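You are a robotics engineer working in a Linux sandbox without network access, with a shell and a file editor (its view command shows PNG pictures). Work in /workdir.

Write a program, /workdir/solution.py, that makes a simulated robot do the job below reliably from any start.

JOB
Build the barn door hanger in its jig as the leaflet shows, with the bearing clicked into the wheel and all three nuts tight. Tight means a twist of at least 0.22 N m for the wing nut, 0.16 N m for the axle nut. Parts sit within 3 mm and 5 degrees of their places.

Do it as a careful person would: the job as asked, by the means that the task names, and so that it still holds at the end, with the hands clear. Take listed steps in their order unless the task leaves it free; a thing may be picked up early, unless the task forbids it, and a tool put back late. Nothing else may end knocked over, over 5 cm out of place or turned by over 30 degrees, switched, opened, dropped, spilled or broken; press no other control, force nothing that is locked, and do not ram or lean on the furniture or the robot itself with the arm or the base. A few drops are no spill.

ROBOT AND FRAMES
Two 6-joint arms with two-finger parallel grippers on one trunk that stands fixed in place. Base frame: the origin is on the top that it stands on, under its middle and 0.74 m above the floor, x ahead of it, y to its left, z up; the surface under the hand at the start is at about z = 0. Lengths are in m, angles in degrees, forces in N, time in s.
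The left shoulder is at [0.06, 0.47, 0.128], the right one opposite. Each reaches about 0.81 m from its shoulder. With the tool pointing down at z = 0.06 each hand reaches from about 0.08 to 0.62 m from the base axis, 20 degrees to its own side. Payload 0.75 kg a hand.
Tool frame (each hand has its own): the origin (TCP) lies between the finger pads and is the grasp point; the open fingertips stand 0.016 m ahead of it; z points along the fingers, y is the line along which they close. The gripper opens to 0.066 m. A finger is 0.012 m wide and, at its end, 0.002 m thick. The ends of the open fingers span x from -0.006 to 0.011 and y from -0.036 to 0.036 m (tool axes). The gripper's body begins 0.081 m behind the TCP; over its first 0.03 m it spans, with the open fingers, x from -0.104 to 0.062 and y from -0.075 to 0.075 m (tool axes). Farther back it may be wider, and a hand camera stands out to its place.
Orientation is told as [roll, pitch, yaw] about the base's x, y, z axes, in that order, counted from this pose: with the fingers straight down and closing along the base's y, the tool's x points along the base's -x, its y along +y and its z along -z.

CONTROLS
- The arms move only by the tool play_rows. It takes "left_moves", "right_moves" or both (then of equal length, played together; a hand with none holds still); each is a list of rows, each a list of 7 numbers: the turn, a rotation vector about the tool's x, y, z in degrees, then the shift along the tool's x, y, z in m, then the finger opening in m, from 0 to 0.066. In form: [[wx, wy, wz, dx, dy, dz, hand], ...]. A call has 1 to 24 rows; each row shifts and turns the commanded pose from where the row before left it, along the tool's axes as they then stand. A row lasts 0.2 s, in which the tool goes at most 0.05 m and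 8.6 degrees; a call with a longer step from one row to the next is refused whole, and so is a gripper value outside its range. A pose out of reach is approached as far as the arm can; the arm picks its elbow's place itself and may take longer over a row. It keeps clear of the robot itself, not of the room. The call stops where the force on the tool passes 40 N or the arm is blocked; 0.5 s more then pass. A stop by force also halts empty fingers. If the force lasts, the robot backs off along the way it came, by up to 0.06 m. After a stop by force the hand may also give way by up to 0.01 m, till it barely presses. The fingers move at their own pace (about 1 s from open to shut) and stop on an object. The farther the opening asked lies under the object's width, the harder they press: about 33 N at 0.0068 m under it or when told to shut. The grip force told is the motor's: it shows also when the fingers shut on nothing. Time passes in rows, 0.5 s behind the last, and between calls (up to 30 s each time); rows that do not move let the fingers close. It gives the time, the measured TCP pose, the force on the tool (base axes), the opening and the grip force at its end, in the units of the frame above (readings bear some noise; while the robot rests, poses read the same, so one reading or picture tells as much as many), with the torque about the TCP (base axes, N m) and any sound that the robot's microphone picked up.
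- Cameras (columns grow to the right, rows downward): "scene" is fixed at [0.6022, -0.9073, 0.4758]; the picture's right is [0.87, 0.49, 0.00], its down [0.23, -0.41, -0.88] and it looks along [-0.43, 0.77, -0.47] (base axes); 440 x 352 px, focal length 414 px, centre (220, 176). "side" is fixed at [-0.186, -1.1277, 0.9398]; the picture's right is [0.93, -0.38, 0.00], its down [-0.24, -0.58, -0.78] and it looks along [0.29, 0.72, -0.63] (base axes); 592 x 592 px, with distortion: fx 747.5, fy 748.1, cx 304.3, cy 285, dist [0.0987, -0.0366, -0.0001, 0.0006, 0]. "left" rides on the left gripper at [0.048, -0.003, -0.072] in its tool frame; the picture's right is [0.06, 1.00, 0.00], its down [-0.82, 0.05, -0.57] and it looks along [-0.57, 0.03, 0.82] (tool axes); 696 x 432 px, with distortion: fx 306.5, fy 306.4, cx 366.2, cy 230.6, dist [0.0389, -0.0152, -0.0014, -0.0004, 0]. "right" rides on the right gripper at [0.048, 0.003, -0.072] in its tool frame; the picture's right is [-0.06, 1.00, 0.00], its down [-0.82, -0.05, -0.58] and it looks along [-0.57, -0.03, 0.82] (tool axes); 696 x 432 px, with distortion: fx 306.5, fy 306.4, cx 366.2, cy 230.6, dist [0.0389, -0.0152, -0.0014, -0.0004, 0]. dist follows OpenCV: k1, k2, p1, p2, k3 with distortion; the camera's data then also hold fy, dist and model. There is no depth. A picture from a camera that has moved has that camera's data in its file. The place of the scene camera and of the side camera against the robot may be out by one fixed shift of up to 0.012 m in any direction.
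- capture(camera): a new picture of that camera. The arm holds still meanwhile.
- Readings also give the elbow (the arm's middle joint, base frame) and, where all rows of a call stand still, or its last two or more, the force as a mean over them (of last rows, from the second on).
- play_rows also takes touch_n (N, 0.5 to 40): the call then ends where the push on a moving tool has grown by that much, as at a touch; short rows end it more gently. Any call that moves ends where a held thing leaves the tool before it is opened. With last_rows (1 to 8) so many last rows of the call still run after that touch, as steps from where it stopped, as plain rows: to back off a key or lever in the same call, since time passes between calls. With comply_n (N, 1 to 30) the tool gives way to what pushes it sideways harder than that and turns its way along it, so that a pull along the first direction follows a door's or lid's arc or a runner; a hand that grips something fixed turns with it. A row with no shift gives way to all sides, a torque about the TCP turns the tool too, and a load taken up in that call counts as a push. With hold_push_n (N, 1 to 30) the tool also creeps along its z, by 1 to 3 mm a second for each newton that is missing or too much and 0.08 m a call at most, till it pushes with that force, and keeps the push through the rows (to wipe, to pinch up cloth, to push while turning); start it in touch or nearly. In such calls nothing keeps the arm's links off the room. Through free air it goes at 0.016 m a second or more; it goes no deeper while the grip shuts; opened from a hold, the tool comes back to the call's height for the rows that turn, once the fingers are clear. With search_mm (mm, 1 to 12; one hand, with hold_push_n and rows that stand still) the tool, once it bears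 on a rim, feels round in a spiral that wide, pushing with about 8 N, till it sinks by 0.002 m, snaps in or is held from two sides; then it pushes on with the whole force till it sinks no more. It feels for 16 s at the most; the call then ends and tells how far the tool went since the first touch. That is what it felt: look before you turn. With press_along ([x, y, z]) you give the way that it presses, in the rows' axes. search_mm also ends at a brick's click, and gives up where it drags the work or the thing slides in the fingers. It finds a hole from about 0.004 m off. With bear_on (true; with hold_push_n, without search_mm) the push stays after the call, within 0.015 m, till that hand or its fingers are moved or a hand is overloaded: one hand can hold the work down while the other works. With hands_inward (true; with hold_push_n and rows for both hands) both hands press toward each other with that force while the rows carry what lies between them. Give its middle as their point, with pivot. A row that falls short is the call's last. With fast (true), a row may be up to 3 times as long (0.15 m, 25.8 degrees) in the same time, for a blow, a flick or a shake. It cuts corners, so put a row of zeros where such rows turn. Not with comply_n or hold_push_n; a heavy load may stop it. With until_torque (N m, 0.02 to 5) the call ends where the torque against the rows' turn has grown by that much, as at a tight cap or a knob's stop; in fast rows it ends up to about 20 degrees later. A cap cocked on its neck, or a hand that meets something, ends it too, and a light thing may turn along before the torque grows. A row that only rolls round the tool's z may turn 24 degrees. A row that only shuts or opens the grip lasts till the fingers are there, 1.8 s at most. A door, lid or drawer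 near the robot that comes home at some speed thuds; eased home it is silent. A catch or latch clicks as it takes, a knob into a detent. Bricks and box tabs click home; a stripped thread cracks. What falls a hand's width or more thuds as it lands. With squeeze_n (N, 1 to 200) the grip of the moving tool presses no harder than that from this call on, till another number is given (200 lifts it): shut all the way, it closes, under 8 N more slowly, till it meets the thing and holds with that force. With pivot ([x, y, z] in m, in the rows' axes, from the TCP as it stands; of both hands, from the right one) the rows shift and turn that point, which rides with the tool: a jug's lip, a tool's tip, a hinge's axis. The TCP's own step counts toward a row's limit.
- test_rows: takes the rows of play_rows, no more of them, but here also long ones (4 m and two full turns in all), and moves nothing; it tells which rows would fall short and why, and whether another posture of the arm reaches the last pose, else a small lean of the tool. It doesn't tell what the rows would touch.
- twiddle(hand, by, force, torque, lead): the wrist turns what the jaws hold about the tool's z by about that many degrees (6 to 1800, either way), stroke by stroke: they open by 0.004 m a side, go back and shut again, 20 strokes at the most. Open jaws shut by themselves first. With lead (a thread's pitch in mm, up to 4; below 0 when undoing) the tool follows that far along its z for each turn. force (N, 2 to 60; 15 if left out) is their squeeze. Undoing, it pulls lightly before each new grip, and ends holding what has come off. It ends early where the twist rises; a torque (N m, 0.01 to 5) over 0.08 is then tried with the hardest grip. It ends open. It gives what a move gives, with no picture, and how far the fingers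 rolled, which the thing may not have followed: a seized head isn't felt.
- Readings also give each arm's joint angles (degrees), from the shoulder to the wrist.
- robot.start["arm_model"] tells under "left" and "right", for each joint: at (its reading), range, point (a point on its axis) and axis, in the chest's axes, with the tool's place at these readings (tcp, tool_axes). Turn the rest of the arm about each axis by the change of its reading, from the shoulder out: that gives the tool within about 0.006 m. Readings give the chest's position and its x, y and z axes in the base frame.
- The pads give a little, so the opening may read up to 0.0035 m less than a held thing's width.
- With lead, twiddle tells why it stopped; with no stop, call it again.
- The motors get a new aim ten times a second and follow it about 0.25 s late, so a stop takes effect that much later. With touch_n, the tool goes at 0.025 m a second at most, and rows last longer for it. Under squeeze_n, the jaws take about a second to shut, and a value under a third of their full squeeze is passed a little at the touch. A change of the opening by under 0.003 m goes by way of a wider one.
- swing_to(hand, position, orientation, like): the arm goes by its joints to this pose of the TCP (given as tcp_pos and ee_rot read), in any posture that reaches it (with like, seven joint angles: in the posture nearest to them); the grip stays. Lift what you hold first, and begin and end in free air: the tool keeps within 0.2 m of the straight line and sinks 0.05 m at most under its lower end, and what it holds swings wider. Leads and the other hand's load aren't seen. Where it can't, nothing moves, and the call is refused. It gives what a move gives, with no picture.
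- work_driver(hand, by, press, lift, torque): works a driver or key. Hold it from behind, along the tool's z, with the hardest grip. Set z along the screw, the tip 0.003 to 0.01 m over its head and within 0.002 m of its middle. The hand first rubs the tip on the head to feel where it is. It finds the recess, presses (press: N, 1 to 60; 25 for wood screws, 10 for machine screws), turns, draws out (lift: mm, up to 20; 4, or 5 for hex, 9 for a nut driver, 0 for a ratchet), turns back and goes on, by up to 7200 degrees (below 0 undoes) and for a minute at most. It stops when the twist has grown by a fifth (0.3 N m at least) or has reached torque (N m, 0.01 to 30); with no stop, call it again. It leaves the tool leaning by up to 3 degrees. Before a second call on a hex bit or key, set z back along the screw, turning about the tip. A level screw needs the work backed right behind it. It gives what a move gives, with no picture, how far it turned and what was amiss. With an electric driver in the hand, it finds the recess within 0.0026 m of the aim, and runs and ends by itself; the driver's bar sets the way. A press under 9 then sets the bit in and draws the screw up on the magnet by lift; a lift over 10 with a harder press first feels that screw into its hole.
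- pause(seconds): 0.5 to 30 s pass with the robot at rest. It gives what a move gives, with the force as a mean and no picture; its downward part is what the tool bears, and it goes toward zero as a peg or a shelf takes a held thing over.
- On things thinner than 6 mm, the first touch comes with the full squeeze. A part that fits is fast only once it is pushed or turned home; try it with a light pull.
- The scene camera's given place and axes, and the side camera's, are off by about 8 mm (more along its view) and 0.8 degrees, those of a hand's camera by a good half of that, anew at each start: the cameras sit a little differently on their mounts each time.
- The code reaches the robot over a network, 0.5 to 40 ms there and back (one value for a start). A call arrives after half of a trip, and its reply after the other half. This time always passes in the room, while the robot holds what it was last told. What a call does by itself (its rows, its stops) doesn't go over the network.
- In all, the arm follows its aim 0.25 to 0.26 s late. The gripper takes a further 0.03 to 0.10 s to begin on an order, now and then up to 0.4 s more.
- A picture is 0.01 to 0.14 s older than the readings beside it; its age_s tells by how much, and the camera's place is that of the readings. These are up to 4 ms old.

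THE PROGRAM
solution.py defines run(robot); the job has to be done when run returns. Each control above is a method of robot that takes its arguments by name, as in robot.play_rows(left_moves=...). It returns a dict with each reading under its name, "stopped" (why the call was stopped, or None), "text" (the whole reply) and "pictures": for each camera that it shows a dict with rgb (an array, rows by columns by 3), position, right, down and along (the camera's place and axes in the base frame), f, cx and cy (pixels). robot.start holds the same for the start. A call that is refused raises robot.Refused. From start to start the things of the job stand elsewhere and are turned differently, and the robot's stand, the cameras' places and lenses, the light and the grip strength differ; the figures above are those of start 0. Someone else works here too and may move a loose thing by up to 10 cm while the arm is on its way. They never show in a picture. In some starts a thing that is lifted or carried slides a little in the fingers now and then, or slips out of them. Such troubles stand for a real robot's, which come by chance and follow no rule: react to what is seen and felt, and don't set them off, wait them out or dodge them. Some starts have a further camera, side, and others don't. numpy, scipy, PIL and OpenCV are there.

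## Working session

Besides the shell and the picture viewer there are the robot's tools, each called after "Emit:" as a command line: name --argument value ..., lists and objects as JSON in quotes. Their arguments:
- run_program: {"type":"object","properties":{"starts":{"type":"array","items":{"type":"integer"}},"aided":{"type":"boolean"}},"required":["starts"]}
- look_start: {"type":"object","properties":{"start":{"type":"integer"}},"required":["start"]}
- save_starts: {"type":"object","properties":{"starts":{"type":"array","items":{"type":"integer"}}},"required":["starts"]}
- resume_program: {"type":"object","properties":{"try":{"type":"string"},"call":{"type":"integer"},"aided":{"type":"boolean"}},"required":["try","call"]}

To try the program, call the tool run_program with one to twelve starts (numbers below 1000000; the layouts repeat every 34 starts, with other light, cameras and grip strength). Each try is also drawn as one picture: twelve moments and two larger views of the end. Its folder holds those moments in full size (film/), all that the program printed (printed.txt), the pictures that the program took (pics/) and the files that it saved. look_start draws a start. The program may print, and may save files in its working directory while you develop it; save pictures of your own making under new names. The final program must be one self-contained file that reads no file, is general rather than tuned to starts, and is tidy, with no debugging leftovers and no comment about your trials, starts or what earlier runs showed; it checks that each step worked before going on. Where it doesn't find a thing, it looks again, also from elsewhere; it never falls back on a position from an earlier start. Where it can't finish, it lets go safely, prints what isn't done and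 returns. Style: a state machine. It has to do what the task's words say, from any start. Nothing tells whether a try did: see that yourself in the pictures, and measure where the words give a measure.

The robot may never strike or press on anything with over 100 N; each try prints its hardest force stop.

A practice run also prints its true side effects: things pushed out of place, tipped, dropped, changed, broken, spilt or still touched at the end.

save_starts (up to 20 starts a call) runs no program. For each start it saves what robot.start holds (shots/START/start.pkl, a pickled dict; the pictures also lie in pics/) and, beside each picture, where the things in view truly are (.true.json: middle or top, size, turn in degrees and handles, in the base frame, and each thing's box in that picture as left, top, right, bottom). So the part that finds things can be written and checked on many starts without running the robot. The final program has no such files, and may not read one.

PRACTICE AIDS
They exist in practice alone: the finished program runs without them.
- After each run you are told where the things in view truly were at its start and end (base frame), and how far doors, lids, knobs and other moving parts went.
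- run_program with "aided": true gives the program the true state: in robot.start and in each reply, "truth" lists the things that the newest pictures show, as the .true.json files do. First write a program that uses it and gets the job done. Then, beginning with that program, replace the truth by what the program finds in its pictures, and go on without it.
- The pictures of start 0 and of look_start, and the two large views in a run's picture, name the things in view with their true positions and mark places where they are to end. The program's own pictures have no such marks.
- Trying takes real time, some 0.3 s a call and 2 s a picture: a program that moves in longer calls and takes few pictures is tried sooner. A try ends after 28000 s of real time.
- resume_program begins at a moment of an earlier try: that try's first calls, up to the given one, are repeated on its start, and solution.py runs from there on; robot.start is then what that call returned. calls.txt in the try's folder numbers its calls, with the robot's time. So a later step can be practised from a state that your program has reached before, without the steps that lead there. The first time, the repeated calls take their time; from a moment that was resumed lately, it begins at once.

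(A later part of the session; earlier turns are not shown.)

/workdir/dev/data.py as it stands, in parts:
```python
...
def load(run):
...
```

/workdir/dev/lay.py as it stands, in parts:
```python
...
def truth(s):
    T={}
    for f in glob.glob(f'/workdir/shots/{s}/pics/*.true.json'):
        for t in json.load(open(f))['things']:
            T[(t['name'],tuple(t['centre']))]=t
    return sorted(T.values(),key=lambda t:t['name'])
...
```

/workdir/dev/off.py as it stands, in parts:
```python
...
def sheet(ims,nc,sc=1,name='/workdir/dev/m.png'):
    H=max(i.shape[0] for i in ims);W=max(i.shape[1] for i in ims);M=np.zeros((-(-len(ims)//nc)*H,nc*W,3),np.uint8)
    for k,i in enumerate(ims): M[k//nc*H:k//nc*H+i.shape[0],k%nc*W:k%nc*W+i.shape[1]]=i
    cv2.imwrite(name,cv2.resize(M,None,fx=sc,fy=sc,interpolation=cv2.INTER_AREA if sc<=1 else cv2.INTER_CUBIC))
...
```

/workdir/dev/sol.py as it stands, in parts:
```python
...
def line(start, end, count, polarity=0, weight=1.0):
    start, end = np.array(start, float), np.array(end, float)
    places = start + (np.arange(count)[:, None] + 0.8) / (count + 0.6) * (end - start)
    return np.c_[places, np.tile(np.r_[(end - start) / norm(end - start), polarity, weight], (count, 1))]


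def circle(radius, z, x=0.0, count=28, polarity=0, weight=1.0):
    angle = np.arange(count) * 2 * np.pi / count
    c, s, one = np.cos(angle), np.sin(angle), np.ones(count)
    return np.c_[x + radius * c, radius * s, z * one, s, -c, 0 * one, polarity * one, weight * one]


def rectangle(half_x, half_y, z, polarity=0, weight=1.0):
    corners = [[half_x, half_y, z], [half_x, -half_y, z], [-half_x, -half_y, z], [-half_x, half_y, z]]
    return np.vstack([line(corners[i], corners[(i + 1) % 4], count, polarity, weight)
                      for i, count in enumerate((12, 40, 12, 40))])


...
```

```bash
cd /workdir && cat dev/h.py dev/x.py dev/build.py
```

```text
import pickle,os,sys,time,traceback
np.set_printoptions(precision=2,suppress=True,linewidth=200)
LOGF=open('log.txt','a',buffering=1)
N=[0];TRUTH={};PICS=[];MOVES=[]
def note(*a): print(N[0],'#',*[f'{x:.4g}' if isinstance(x,float) else x for x in a],file=LOGF)
def mm(T): return np.r_[T[:3,3]*1e3]
def st(T): return to_step(T)*np.r_[[1e3]*3,[1/DEG]*3]
class Spy:
    def __init__(s,r):
        s.r=r;s.start=r.start;s.Refused=r.Refused;s.see(r.start)
    def __getstate__(s): return {}
    def __setstate__(s,d): pass
    def see(s,R):
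        T={}
        for t in R.get('truth') or []: T.setdefault(t['name'],[]).append(t)
        TRUTH.update(T)
    def __getattr__(s,name):
        if name.startswith('_'): raise AttributeError(name)
        def call(**k):
            N[0]+=1
            R=getattr(s.r,name)(**k)
            f=sys._getframe(1);W=[]
            while f and f.f_code.co_name not in('run','main'): W.append(f.f_code.co_name);f=f.f_back
            W='<'.join([w for w in W if w not in('play','follow')][:3])
            h=k.get('hand') or k.get('camera') or ('left' if 'left_moves' in k else 'right')
            if name=='capture':
                s.see(R);p=dict(R['pictures'][h]);p.pop('rgb');PICS.append((N[0],h,p,s.__dict__.get('last')));return R
            ex={a:b for a,b in R.items() if not a.startswith(('left_','right_','chest','text','truth','clock','pictures','stops so','stopped in')) and 'allow' not in a and b}
            ex={a:str(b).replace('the force on the tool changed by as much as was asked; the commanded pose now lies on the row\'s line, as far along as the tool got','TOUCH') for a,b in ex.items()}
            o={a:b for a,b in k.items() if not a.endswith('moves') and a!='hand'}
            if 'clock' in R:
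                s.last={a:b for a,b in R.items() if a not in('text','truth','pictures')}
                MOVES.append((N[0],name,k,s.last,R['stopped']))
                g=lambda n:np.array(R[f'{h}_{n}']);j=lambda v,p:' '.join(f'{x:.{p}f}' for x in v)
                print(N[0],f"{R['clock']:.0f}s",h[0],W,name if name!='play_rows' else len(k[h+'_moves']),'|',j(g('tcp_pos')*1e3,1),'|',j(g('ee_rot'),1),'|F',j(g('contact_force'),0),'|T %.2f'%g('wrist_torque')[2],'|g %.1f %.0f'%(g('opening')*1e3,g('finger_force')),o or '',ex or '',file=LOGF)
            else: print(N[0],W,name,ex,file=LOGF)
            return R
        return call
def show(v,*items,tag=''):
    sc=2;im=cv2.resize(v.rgb[...,::-1],None,fx=sc,fy=sc,interpolation=cv2.INTER_CUBIC)
    for f in items:
        for u,s,k in zip(v.project(carry(f.pose,f.outline[:,:3])),f.shown,f.found):
            if s: cv2.circle(im,tuple(int(x) for x in ((u+.5)*sc-.5)*16),14,(0,255,0) if k else (0,0,255),-1,shift=4)
    os.makedirs('ov',exist_ok=True);cv2.imwrite(f'ov/{N[0]:04d}{tag}.jpg',im)
def true_pose(name,i=0):
    t=TRUTH[name][i];return shift(*t['centre'][:2],t['foot_top_z'][0])@spin(t['yaw']*DEG)
def tell(*names):
    for n in names:
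        for t in TRUTH.get(n,[]): note('TRUE',n,t['centre'],t['foot_top_z'],'yaw',t['yaw'],'tilt',t['tilt'])
def save(job,tag):
    os.makedirs('ck',exist_ok=True);pickle.dump((job,TRUTH),open(f'ck/{N[0]}.pkl','wb'));note('CHECKPOINT',tag)
def restore(robot,run,n):
    job,T=pickle.load(open(f'/workdir/runs/{run}/ck/{n}.pkl','rb'));TRUTH.update(T);N[0]=n;job.robot=robot
    for a in job.arms: a.robot=robot
    return job
START=int(os.getcwd().split('start')[-1].split('_')[0]) if 'start' in os.getcwd() else -1
def kind_named(n): return [k for k in KINDS if k.name==n][0]
Kind.__reduce__=lambda k:(kind_named,(k.name,))
def run(robot):
    sys.modules.setdefault(__name__,type(sys)(__name__)).__dict__.update(globals())
    try: main(Spy(robot))
    except Exception: traceback.print_exc(file=LOGF);traceback.print_exc(limit=-2)
    finally: pickle.dump(PICS,open('pics.pkl','wb'));pickle.dump(MOVES,open('moves.pkl','wb'))
STUD=[(BOLTS[0],BOLT_TOP),(BOLTS[1],BOLT_TOP),(AXLE,AXLE_TOP)]
class X:
    def __init__(s,robot):
        s.robot=robot;s.arms=s.L,s.R=[Arm(robot,h) for h in('left','right')]
        for a in s.arms:
            p=robot.start['pictures'][a.side];a.mount,_=fit_mount(p,inv(a.told)@camera_pose(p),a.opening)
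        J=true_pose('hanger strap');J[2,3]=0;s.cal=Calibration(s.arms,J);s.foot=[STRAP_TOP]*3;s.placed=[]
        s.where={n:[true_pose(n,i) for i in range(len(T))] for n,T in TRUTH.items()}
    def head(s,a,T): d=T[:2,3]-a.shoulder[:2];return np.arctan2(d[1],d[0])
    def park(s,a):
        s.up(a,.14)
        a.follow([a.joints_for(a.round_shoulder(s.head(a,a.pose),.28,.32)),a.joints_for(a.round_shoulder(-10*DEG*a.inward,.25,.32))])
    def up(s,a,z):
        T=a.pose
        if T[2,3]<z-.005: a.move(shift(z=z-T[2,3])@T)
    def go(s,a,T,z=.12):
        s.up(a,z);W=[shift(z=max(0,z-T[2,3]))@T,T]
        r=a.follow([a.joints_for(w) for w in W])
        if r: raise Trouble(r)
    def calib(s,a,x):
        a.grip=OPEN;first=True
        for dx,z,roll in((0,.2,-70),(0,.2,70),(x,.12,0),(x,.11,-90)):
            P=s.cal.jig@shift(dx if dx else x/2,0,z);T=make_pose(P[:3,3])@spin(s.head(a,P)+roll*DEG*a.inward)@FINGERS_DOWN@shift(-.02)
            if not a.reaches(T): note('skip');continue
            s.go(a,T,.1);v=a.look();f=fit_jig(v,align_jig(v,s.cal.jig,np.median(v.rgb[:170].mean(-1))));show(v,f)
            if f.support>.55: s.cal.add(a,f);e=s.cal.solve();note('cal',f.support,e,a.errors/np.r_[[DEG]*8,MM])
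    def grasp(s,kind,P,yaw): return make_pose(P[:3,3]+[0,0,kind.tip+FINGERTIP])@spin(yaw)@FINGERS_DOWN@shift(-kind.ahead)
    def pick(s,a,kind,P,yaw=None,rel=None,squeeze=200):
        def Y(P):
            if rel is not None: return yaw+wrap(yaw_of(P)+rel-yaw,np.pi)
            return yaw
        if yaw is None: yaw=s.head(a,P)
        a.grip=OPEN;s.go(a,shift(z=.04)@s.grasp(kind,P,Y(P)))
        v=a.look();f=refine(v,kind,P,.014);show(v,f);note('hover',kind.name,f.support,st(inv(P)@f.pose))
        if f.support<.3:
            s.up(a,.2);s.robot.capture(camera='side');P=min((true_pose(kind.name,i) for i in range(len(TRUTH[kind.name]))),key=lambda Q:apart(P,Q))
            s.go(a,shift(z=.04)@s.grasp(kind,P,Y(P)));v=a.look();f=refine(v,kind,P,.014);show(v,f);note('hover',kind.name,f.support,st(inv(P)@f.pose))
        P=f.pose
        a.grip=min(OPEN,kind.width+.016);a.move(shift(z=kind.height-kind.tip+.008)@s.grasp(kind,P,Y(P)))
        v=a.look();f=refine(v,kind,P,.003);show(v,f);note('low',f.support,st(inv(P)@f.pose));P=f.pose
        G=s.grasp(kind,P,Y(P));a.sink(G[:3,3]+[0,0,kind.height-kind.tip+.002],1*MM);ok=a.sink(G[:3,3],.7*MM)
        hold=inv(a.pose)@P;note('settled',ok,st(inv(G)@a.pose))
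        a.set_grip(0,squeeze);note('opening',a.opening);a.move(shift(z=.04)@a.pose,.02)
        hold[1,3]=0;v=a.look();f=refine_held(v,kind,a.pose@hold);show(v,f);s.hold=inv(a.pose)@f.pose;s.kind=kind
        note('held',f.support,mm(hold),mm(s.hold),st(inv(hold)@s.hold));tell(kind.name)
    def sight(s,a,held=True):
        v=a.look();F=[]
        if held:
            f=refine_held(v,s.kind,a.pose@s.hold);h=inv(a.pose)@f.pose;note('held',f.support,st(inv(s.hold)@h));s.hold=h;F.append(f)
            v.hide_solid(carry(f.pose,s.kind.solid()))
        keep=v.free.copy()
        if s.foot[2]>.04: v.hide_solid(carry(s.cal.jig@shift(AXLE,0,.027),WHEEL.solid()))
        if s.foot[0]>.03: v.hide_solid(carry(s.cal.jig@shift(-.0843,0,.017),STILE.solid()))
        f=fit(v,JIG_EDGES,s.cal.jig,doubt(2,1,.3,.3),(7,5,3,2));v.free=keep;note('jig',f.support,f.shown.sum(),st(inv(s.cal.jig)@f.pose));F.append(f)
        return v,F,f.pose
    def tool_for(s,p,yaw):
        """tool pose with the held part's origin at p, upright"""
        T=make_pose(p)@spin(yaw)@FINGERS_DOWN;Q=T@s.hold
        return make_pose(p)@spin(yaw_of(Q))@inv(s.hold)
    def aim(s,a,i,yaw=None,off=0):
        x,top=STUD[i];S=s.cal.jig@shift(x,0,top)
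        if yaw is None: yaw=s.head(a,S)
        s.go(a,s.tool_for(S[:3,3]+[0,0,.020],yaw)@shift(-s.kind.width/2-.002))
        v,F,J=s.sight(a);S1=J@shift(x,0,top)
        o=jig_outline(carry(inv(J),v.pose[:3,3]),[s.foot[k] if k==i else 1 for k in range(3)])[312:]
        f=fit(v,o,J,doubt(1.5,.05,.01,.01),(4,3,2));show(v,*F,f);d=inv(J)@f.pose;note('stud',f.support,st(d));S=f.pose@shift(x,0,top)
        T=s.tool_for(S[:3,3]+[0,0,.003]+off,yaw);a.move(shift(z=.014)@T);a.move(shift(z=.008)@T);ok=a.sink(T[:3,3]);s.T=T;note('settled',ok,st(inv(T)@a.pose))
        v,F,J=s.sight(a);show(v,*F);S2=J@d@shift(x,0,top);note('stud1-2',mm(S2)-mm(S),'part-stud',mm(a.pose@s.hold)-mm(S))
        s.S=S;return S
    def enter(s,a,depth=.004):
        f0=a.push
        for k in range(12):
            m=s.T[:3,3]-a.pose[:3,3];a.nudge(np.r_[.7*m[:2],-.0012]);e=(a.pose@s.hold)[:3,3]-s.S[:3,3];note('down',e*1e3,a.push)
            if e[2]<-depth: return True
            if a.push>f0+6: return False
    def search(s,a,r=5,push=8):
        r=a.play([[0,0,0,0,0,0,a.grip]]*2,hold_push_n=push,search_mm=r);note('searched',mm(a.pose@s.hold)-mm(s.S),a.push)
    def lower(s,a,z):
        for k in range(12):
            h=(a.pose@s.hold)[2,3]-z
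            if h<.0012 or a.push>11: break
            m=s.T[:3,3]-a.pose[:3,3];a.nudge(np.r_[np.clip(.3*m[:2],-.0004,.0004),-min(.006,max(.6*h,.0015))])
        note('lowered',mm(a.pose@s.hold)-mm(s.S),mm(a.pose@s.hold)[2],a.push)
    def leave(s,a):
        a.set_grip(min(OPEN,s.kind.width+.01));s.up(a,.10);a.grip=OPEN;a.move(a.pose@shift(-.02));v=a.look();show(v);tell(s.kind.name,'hanger strap')
"""build.py [extra files...] : joins src/*.py (+ extras from dev/) into solution.py ; also writes dev/sol.py (src only)"""
import glob,sys
S='\n\n\n'.join(open(f).read().strip('\n') for f in sorted(glob.glob('/workdir/src/*.py')))+'\n'
open('/workdir/dev/sol.py','w').write(S)
if sys.argv[1:]!=['lib']:
    open('/workdir/solution.py','w').write(S+''.join('\n\n'+open('/workdir/dev/'+f).read() for f in sys.argv[1:]))
```

```bash
cd /workdir && cat dev/e1.py dev/e2.py dev/off.py dev/data.py dev/lay.py dev/tile.py; ls shots/0 shots/0/pics; python3 -c "
import json
for t in json.load(open('shots/0/pics/'+sorted(__import__('os').listdir('shots/0/pics'))[-1])): print(t)
"; ls runs/007_start1 runs/007_start1/pics | head -80
```

```text
def main(robot):
    if START==0:
        s=restore(robot,'014_start0',274);a=s.R;s.enter(a,.012);a.play([[0,0,15,0,0,0,0]]*8);n,w,p=16,.038,.0015
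    else:
        s=restore(robot,'017_start34',126);a=s.L;n,w,p=12,.05,.00125
    for k in range(20):
        a.set_grip(w);a.play([[0,0,-15,0,0,0,a.grip]]*n);a.set_grip(0)
        r=a.play([[0,0,15,0,0,0,0]]*n,until_torque=.15);a.play([[0,0,0,0,0,p*n/24,0]]*2);note(mm(a.pose@s.hold)[2],a.joints[5]/DEG)
        if r and k>3: break
    a.set_grip(w);show(a.look());tell(s.kind.name);save(s,'snug');a.play([[0,0,-15,0,0,0,a.grip]]*(12 if a.joints[5]>20*DEG else 0));a.set_grip(0)
    for k in range(50):
        a.play([[0,0,3,0,0,0,0]])
        if abs(a.reading('wrist_torque')[2])>3 or a.reply.get('heard'): break
    a.set_grip(w);show(a.look());tell(s.kind.name,'hanger strap')
def main(robot):
    s=X(robot);a=s.L;s.park(s.R)
    for x,y in((.07,.079),(.03,.075),(-.07,.05),(0,0.02),(0.06,.30),(0.06,.34)):
      s.go(a,shift(.15,.2,.1)@spin(-90*DEG)@FINGERS_DOWN);out=[]
      for yaw in range(-240,61,30):
        T=shift(x,y,.06)@spin(yaw*DEG)@FINGERS_DOWN;M=make_pose(a.told[:3,3],T[:3,:3]);R=[to_step(inv(a.told)@M),to_step(inv(M)@T)]
        r=robot.test_rows(left_moves=[[*map(float,d[3:]/DEG),*map(float,d[:3]),.03] for d in R]);out.append(str(yaw)+':'+r['text'][:150].replace('left hand would fall short',''))
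      note(x,y,*out,sep='') if 0 else note(x,y,'\n'+'\n'.join(out))
"""offline helpers"""
import sys,pickle,glob,json,os,time
sys.path.insert(0,'/workdir/dev')
os.system('python3 /workdir/dev/build.py lib')
from sol import *
import data
np.set_printoptions(precision=2,suppress=True,linewidth=170)
class Fake:
    def __init__(s,n): s.start=pickle.load(open(f'/workdir/shots/{n}/start.pkl','rb'))
def arms_for(n):
    R=Fake(n);A={}
    for h in('left','right'):
        a=A[h]=Arm(R,h);p=R.start['pictures'][h]
        a.mount,_=fit_mount(p,inv(a.told)@camera_pose(p),a.opening)
    return A
def view_of(a,p):
    a.read(p['rd']);v=View(dict(p['cam'],rgb=cv2.imread(p['file'])[...,::-1]),a.pose@a.mount);hide_fingers(v,a.pose,a.opening);return v
def draw(v,*items,sc=1):
    im=v.rgb[...,::-1].copy();im[v.free==0]=im[v.free==0]*[1,.7,.7]+[30,0,0]
    im=cv2.resize(im,None,fx=sc,fy=sc,interpolation=cv2.INTER_CUBIC)
    for o,f in items:
        for u,s,k in zip(v.project(carry(f.pose,o[:,:3])),f.shown,f.found):
            if s: cv2.circle(im,tuple(np.int32(((u+.5)*sc-.5)*16)),16 if sc<2 else 16,(0,255,0) if k else (0,0,255),-1,shift=4)
    return im
def sheet(ims,nc,sc=1,name='/workdir/dev/m.png'):
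    H=max(i.shape[0] for i in ims);W=max(i.shape[1] for i in ims);M=np.zeros((-(-len(ims)//nc)*H,nc*W,3),np.uint8)
    for k,i in enumerate(ims): M[k//nc*H:k//nc*H+i.shape[0],k%nc*W:k%nc*W+i.shape[1]]=i
    cv2.imwrite(name,cv2.resize(M,None,fx=sc,fy=sc,interpolation=cv2.INTER_AREA if sc<=1 else cv2.INTER_CUBIC))
def plot(series,title='',W=420,H=260):
    im=np.full((H,W,3),255,np.uint8);S=[np.asarray(y,float) for y in series];lo=min(y.min() for y in S);hi=max(y.max() for y in S)+1e-9
    cols=[(0,0,0),(0,0,255),(0,160,0),(255,0,0),(200,0,200),(0,160,200),(150,150,0)]
    for y,c in zip(S,cols):
        P=np.int32(np.c_[np.linspace(10,W-10,len(y)),H-10-(y-lo)/(hi-lo)*(H-30)]);cv2.polylines(im,[P],False,c,1,cv2.LINE_AA)
        for p in P: cv2.circle(im,tuple(int(x) for x in p),2,c,-1)
    cv2.putText(im,f'{title} [{lo:.2f},{hi:.2f}]',(3,13),0,.45,(0,0,0),1);cv2.rectangle(im,(0,0),(W-1,H-1),(200,200,200));return im
def pics(run):
    P=pickle.load(open(f'/workdir/runs/{run}/pics.pkl','rb'));F={}
    for h in('left','right','side','scene'):
        F[h]=sorted(glob.glob(f'/workdir/runs/{run}/pics/*_{h}.png'),key=lambda f:int(os.path.basename(f).split('_')[0]));F[h]=F[h][len(F[h])-sum(p[1]==h for p in P):]
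    return {n:dict(h=h,cam=c,rd=rd,file=F[h].pop(0)) for n,h,c,rd in P}
import pickle,glob,json,cv2,numpy as np,os
def load(run):
    L=pickle.load(open(f'/workdir/runs/{run}/log.pkl','rb'))
    F={h:sorted(glob.glob(f'/workdir/runs/{run}/pics/*_{h}.png'),key=lambda f:int(os.path.basename(f).split('_')[0]))[1:] for h in('left','right')}
    out=[]
    for e in L:
        if e[0]=='pic':
            out.append(dict(h=e[1],tag=e[2],cam=e[3],rd=e[4],truth=e[5],file=F[e[1]].pop(0),run=run))
    return out,L
import json,glob,pickle,numpy as np
def truth(s):
    T={}
    for f in glob.glob(f'/workdir/shots/{s}/pics/*.true.json'):
        for t in json.load(open(f))['things']:
            T[(t['name'],tuple(t['centre']))]=t
    return sorted(T.values(),key=lambda t:t['name'])
if __name__=='__main__':
    names=set()
    for s in range(40): names|={t['name'] for t in truth(s)}
    for n in sorted(names):
        print('==',n)
        for s in range(40):
            print(s,' | '.join(f"{t['centre']} {t['size']} y{t['yaw']:.0f} t{t['tilt']}" for t in truth(s) if t['name']==n).replace('0.','.').replace(', ',' ')) if s<14 or s==34 else None
        A=np.array([t['centre']+t['size'] for s in range(40) for t in truth(s) if t['name']==n])
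        print('min',A.min(0),'max',A.max(0))
import numpy as np,cv2,sys
# tile.py ncols scale files...   (file may have :x0,y0,x1,y1 crop and trailing r = rotate 180)
nc=int(sys.argv[1]); sc=float(sys.argv[2]); ims=[]
for a in sys.argv[3:]:
    f,*o=a.split(':'); im=cv2.imread(f)
    for x in o:
        if x=='r': im=im[::-1,::-1]
        else:
            x0,y0,x1,y1=map(int,x.split(',')); im=im[y0:y1,x0:x1]
    im=cv2.resize(im,None,fx=sc,fy=sc,interpolation=cv2.INTER_CUBIC if sc>1 else cv2.INTER_AREA)
    cv2.putText(im,f.split('/')[-1][:-4],(3,12),0,0.4,(0,255,255),1)
    ims.append(im)
H=max(i.shape[0] for i in ims);W=max(i.shape[1] for i in ims)
nr=(len(ims)+nc-1)//nc
M=np.zeros((nr*H,nc*W,3),np.uint8)
for k,i in enumerate(ims): M[k//nc*H:k//nc*H+i.shape[0],k%nc*W:k%nc*W+i.shape[1]]=i
cv2.imwrite('/workdir/dev/m.png',M)
shots/0:
pics
start.pkl

shots/0/pics:
000_left.json
000_left.png
000_left.true.json
000_right.json
000_right.png
000_right.true.json
000_scene.json
000_scene.png
000_scene.true.json
000_side.json
000_side.png
000_side.true.json
time_s
things
runs/007_start1:
calls.txt
film
film.png
log.pkl
pics
printed.txt
solution.py

runs/007_start1/pics:
000_left.json
000_left.png
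000_right.json
000_right.png
000_scene.json
000_scene.png
000_side.json
000_side.png
007_left.json
007_left.png
010_left.json
010_left.png
012_left.json
012_left.png
014_left.json
014_left.png
016_left.json
016_left.png
019_left.json
019_left.png
023_left.json
023_left.png
025_left.json
025_left.png
027_left.json
027_left.png
030_left.json
030_left.png
032_left.json
032_left.png
034_left.json
034_left.png
036_left.json
036_left.png
039_left.json
039_left.png
041_left.json
041_left.png
043_left.json
043_left.png
045_left.json
045_left.png
048_left.json
048_left.png
051_left.json
051_left.png
054_left.json
054_left.png
057_left.json
057_left.png
060_left.json
060_left.png
064_left.json
064_left.png
067_left.json
067_left.png
070_left.json
070_left.png
074_left.json
074_left.png
077_left.json
077_left.png
082_left.json
082_left.png
084_left.json
084_left.png
086_left.json
086_left.png
091_right.json
091_right.png
```

View /workdir/start0/pics/000_side.png

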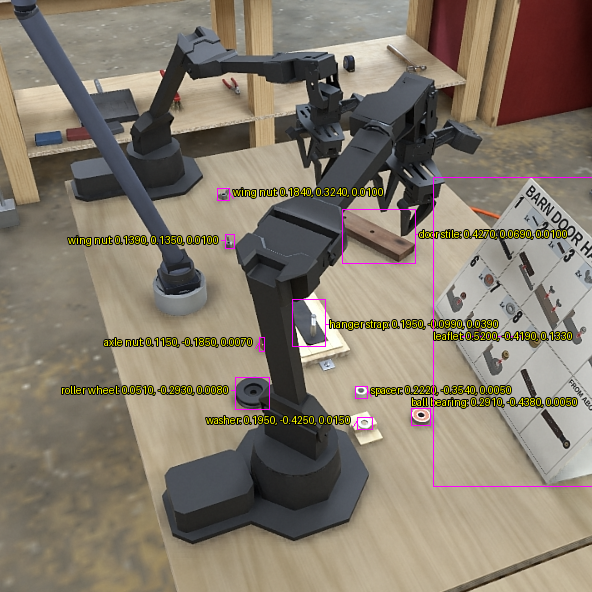

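```bash
cd /workdir && cat > dev/t0.py <<'E'
from off import *
for run in ('008_start33','008_start29','008_start19','007_start1'):
    P,L=data.load(run)
    print(run,[(p['h'][0],p['tag']) for p in P])
P,L=data.load('008_start29')
ims=[cv2.imread(p['file']) for p in P if 'surv' in str(p['tag'])]
print(len(ims))
if ims: sheet(ims[:12],3,0.8)
E
cd dev && python3 t0.py; cat lay2.py
```

```text
008_start33 [('l', 'survey'), ('l', 'survey'), ('l', 'survey'), ('l', 'survey'), ('l', 'survey'), ('l', 'survey'), ('l', 'jig'), ('l', 'jig'), ('l', 'jig'), ('l', 'jig'), ('l', 'jig'), ('l', 'jig'), ('l', 'jig'), ('l', 'jig'), ('l', 'jig'), ('l', 'jig'), ('l', 'jig'), ('l', 'jig'), ('l', 'back'), ('l', 'back'), ('l', 'back'), ('l', 'back'), ('l', 'back'), ('l', 'back'), ('l', 'back'), ('l', 'back'), ('l', 'back'), ('l', 'finger'), ('l', 'finger'), ('l', 'finger'), ('r', 'survey'), ('r', 'survey'), ('r', 'survey'), ('r', 'survey'), ('r', 'survey'), ('r', 'survey'), ('r', 'jig'), ('r', 'jig'), ('r', 'jig'), ('r', 'jig'), ('r', 'jig'), ('r', 'jig'), ('r', 'jig'), ('r', 'jig'), ('r', 'jig'), ('r', 'jig'), ('r', 'jig'), ('r', 'jig'), ('r', 'back'), ('r', 'back'), ('r', 'back'), ('r', 'back'), ('r', 'back'), ('r', 'back'), ('r', 'back'), ('r', 'back'), ('r', 'back'), ('r', 'finger'), ('r', 'finger'), ('r', 'finger')]
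008_start29 [('l', 'survey'), ('l', 'survey'), ('l', 'survey'), ('l', 'survey'), ('l', 'survey'), ('l', 'survey'), ('l', 'jig'), ('l', 'jig'), ('l', 'jig'), ('l', 'jig'), ('l', 'jig'), ('l', 'jig'), ('l', 'jig'), ('l', 'jig'), ('l', 'jig'), ('l', 'jig'), ('l', 'jig'), ('l', 'jig'), ('l', 'finger'), ('l', 'finger'), ('l', 'finger'), ('r', 'survey'), ('r', 'survey'), ('r', 'survey'), ('r', 'survey'), ('r', 'survey'), ('r', 'survey'), ('r', 'jig'), ('r', 'jig'), ('r', 'jig'), ('r', 'jig'), ('r', 'jig'), ('r', 'jig'), ('r', 'jig'), ('r', 'jig'), ('r', 'jig'), ('r', 'jig'), ('r', 'jig'), ('r', 'jig'), ('r', 'finger'), ('r', 'finger'), ('r', 'finger')]
008_start19 [('l', 'survey'), ('l', 'survey'), ('l', 'survey'), ('l', 'survey'), ('l', 'survey'), ('l', 'survey'), ('l', 'jig'), ('l', 'jig'), ('l', 'jig'), ('l', 'jig'), ('l', 'jig'), ('l', 'jig'), ('l', 'jig'), ('l', 'jig'), ('l', 'jig'), ('l', 'jig'), ('l', 'jig'), ('l', 'jig'), ('l', 'finger'), ('l', 'finger'), ('l', 'finger'), ('r', 'survey'), ('r', 'survey'), ('r', 'survey'), ('r', 'survey'), ('r', 'survey'), ('r', 'survey'), ('r', 'jig'), ('r', 'jig'), ('r', 'jig'), ('r', 'jig'), ('r', 'jig'), ('r', 'jig'), ('r', 'jig'), ('r', 'jig'), ('r', 'jig'), ('r', 'jig'), ('r', 'jig'), ('r', 'jig'), ('r', 'back'), ('r', 'back'), ('r', 'back'), ('r', 'back'), ('r', 'back'), ('r', 'back'), ('r', 'back'), ('r', 'back'), ('r', 'back'), ('r', 'finger'), ('r', 'finger'), ('r', 'finger')]
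007_start1 [('l', 'survey'), ('l', 'survey'), ('l', 'survey'), ('l', 'survey'), ('l', 'survey'), ('l', 'survey'), ('l', 'jig'), ('l', 'jig'), ('l', 'jig'), ('l', 'jig'), ('l', 'jig'), ('l', 'jig'), ('l', 'jig'), ('l', 'jig'), ('l', 'jig'), ('l', 'jig'), ('l', 'jig'), ('l', 'jig'), ('l', 'back'), ('l', 'back'), ('l', 'back'), ('l', 'back'), ('l', 'back'), ('l', 'back'), ('l', 'back'), ('l', 'back'), ('l', 'back'), ('l', 'finger'), ('l', 'finger'), ('l', 'finger'), ('r', 'survey'), ('r', 'survey'), ('r', 'survey'), ('r', 'survey'), ('r', 'survey'), ('r', 'survey'), ('r', 'jig'), ('r', 'jig'), ('r', 'jig'), ('r', 'jig'), ('r', 'jig'), ('r', 'jig'), ('r', 'jig'), ('r', 'jig'), ('r', 'jig'), ('r', 'jig'), ('r', 'jig'), ('r', 'jig'), ('r', 'back'), ('r', 'back'), ('r', 'back'), ('r', 'back'), ('r', 'back'), ('r', 'back'), ('r', 'back'), ('r', 'back'), ('r', 'back'), ('r', 'finger'), ('r', 'finger'), ('r', 'finger')]
12
from lay import truth
import pickle
for s in range(34):
    T=truth(s)
    o=[]
    for t in T:
        n=t['name']; c=t['centre']
        o.append(f"{ {'axle nut':'AN','ball bearing':'B','door stile':'ST','hanger strap':'STRAP','leaflet':'LF','roller wheel':'WH','spacer':'SP','washer':'WA','wing nut':'WN'}[n]}({c[0]*100:.0f},{c[1]*100:.0f}"+(f",{t['yaw']:.0f}" if n in('door stile','hanger strap','leaflet') else '')+')')
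    d=pickle.load(open(f'/workdir/shots/{s}/start.pkl','rb'))
    print(s,' '.join(o),'side' if 'side' in d['pictures'] else '')
```

```bash
cd /workdir/dev && python3 - <<'E'
from lay import *
import cv2
ims=[]
for s in range(34):
    im=np.full((260,220,3),235,np.uint8)
    P=lambda x,y:(int((x+.3)*220),int((.55-y)*220))
    for y in(.47,-.47):
        cv2.circle(im,P(.06,y),int(.08*220),(60,60,60),-1);cv2.circle(im,P(.06,y),int(.56*220),(190,190,190),1)
    cv2.circle(im,P(0,0),11,(120,60,60),-1);cv2.line(im,P(0,0),P(-.17,0),(120,60,60),3)
    C={'door stile':(40,60,140),'hanger strap':(0,0,0),'leaflet':(200,200,120),'wing nut':(0,160,0),'spacer':(255,0,255),'roller wheel':(50,50,50),'ball bearing':(0,120,255),'washer':(255,0,0),'axle nut':(0,190,220)}
    for t in truth(s):
        c=t['centre'];w,h=t['size'][:2];a=t['yaw']*np.pi/180
        R=np.array([[np.cos(a),-np.sin(a)],[np.sin(a),np.cos(a)]])
        Q=[P(*(c[:2]+R@[i*w/2,j*h/2])) for i,j in((1,1),(1,-1),(-1,-1),(-1,1))]
        cv2.fillPoly(im,[np.int32(Q)],C.get(t['name'],(0,0,255)))
    cv2.putText(im,str(s),(3,14),0,.5,(0,0,0),1);cv2.rectangle(im,(0,0),(219,259),(0,0,0));ims.append(im)
ims+=[ims[0]*0]*2
cv2.imwrite('m1.png',np.vstack([np.hstack(ims[i*9:i*9+9]) for i in range(4)]))
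E
```

```text
(no output)
```

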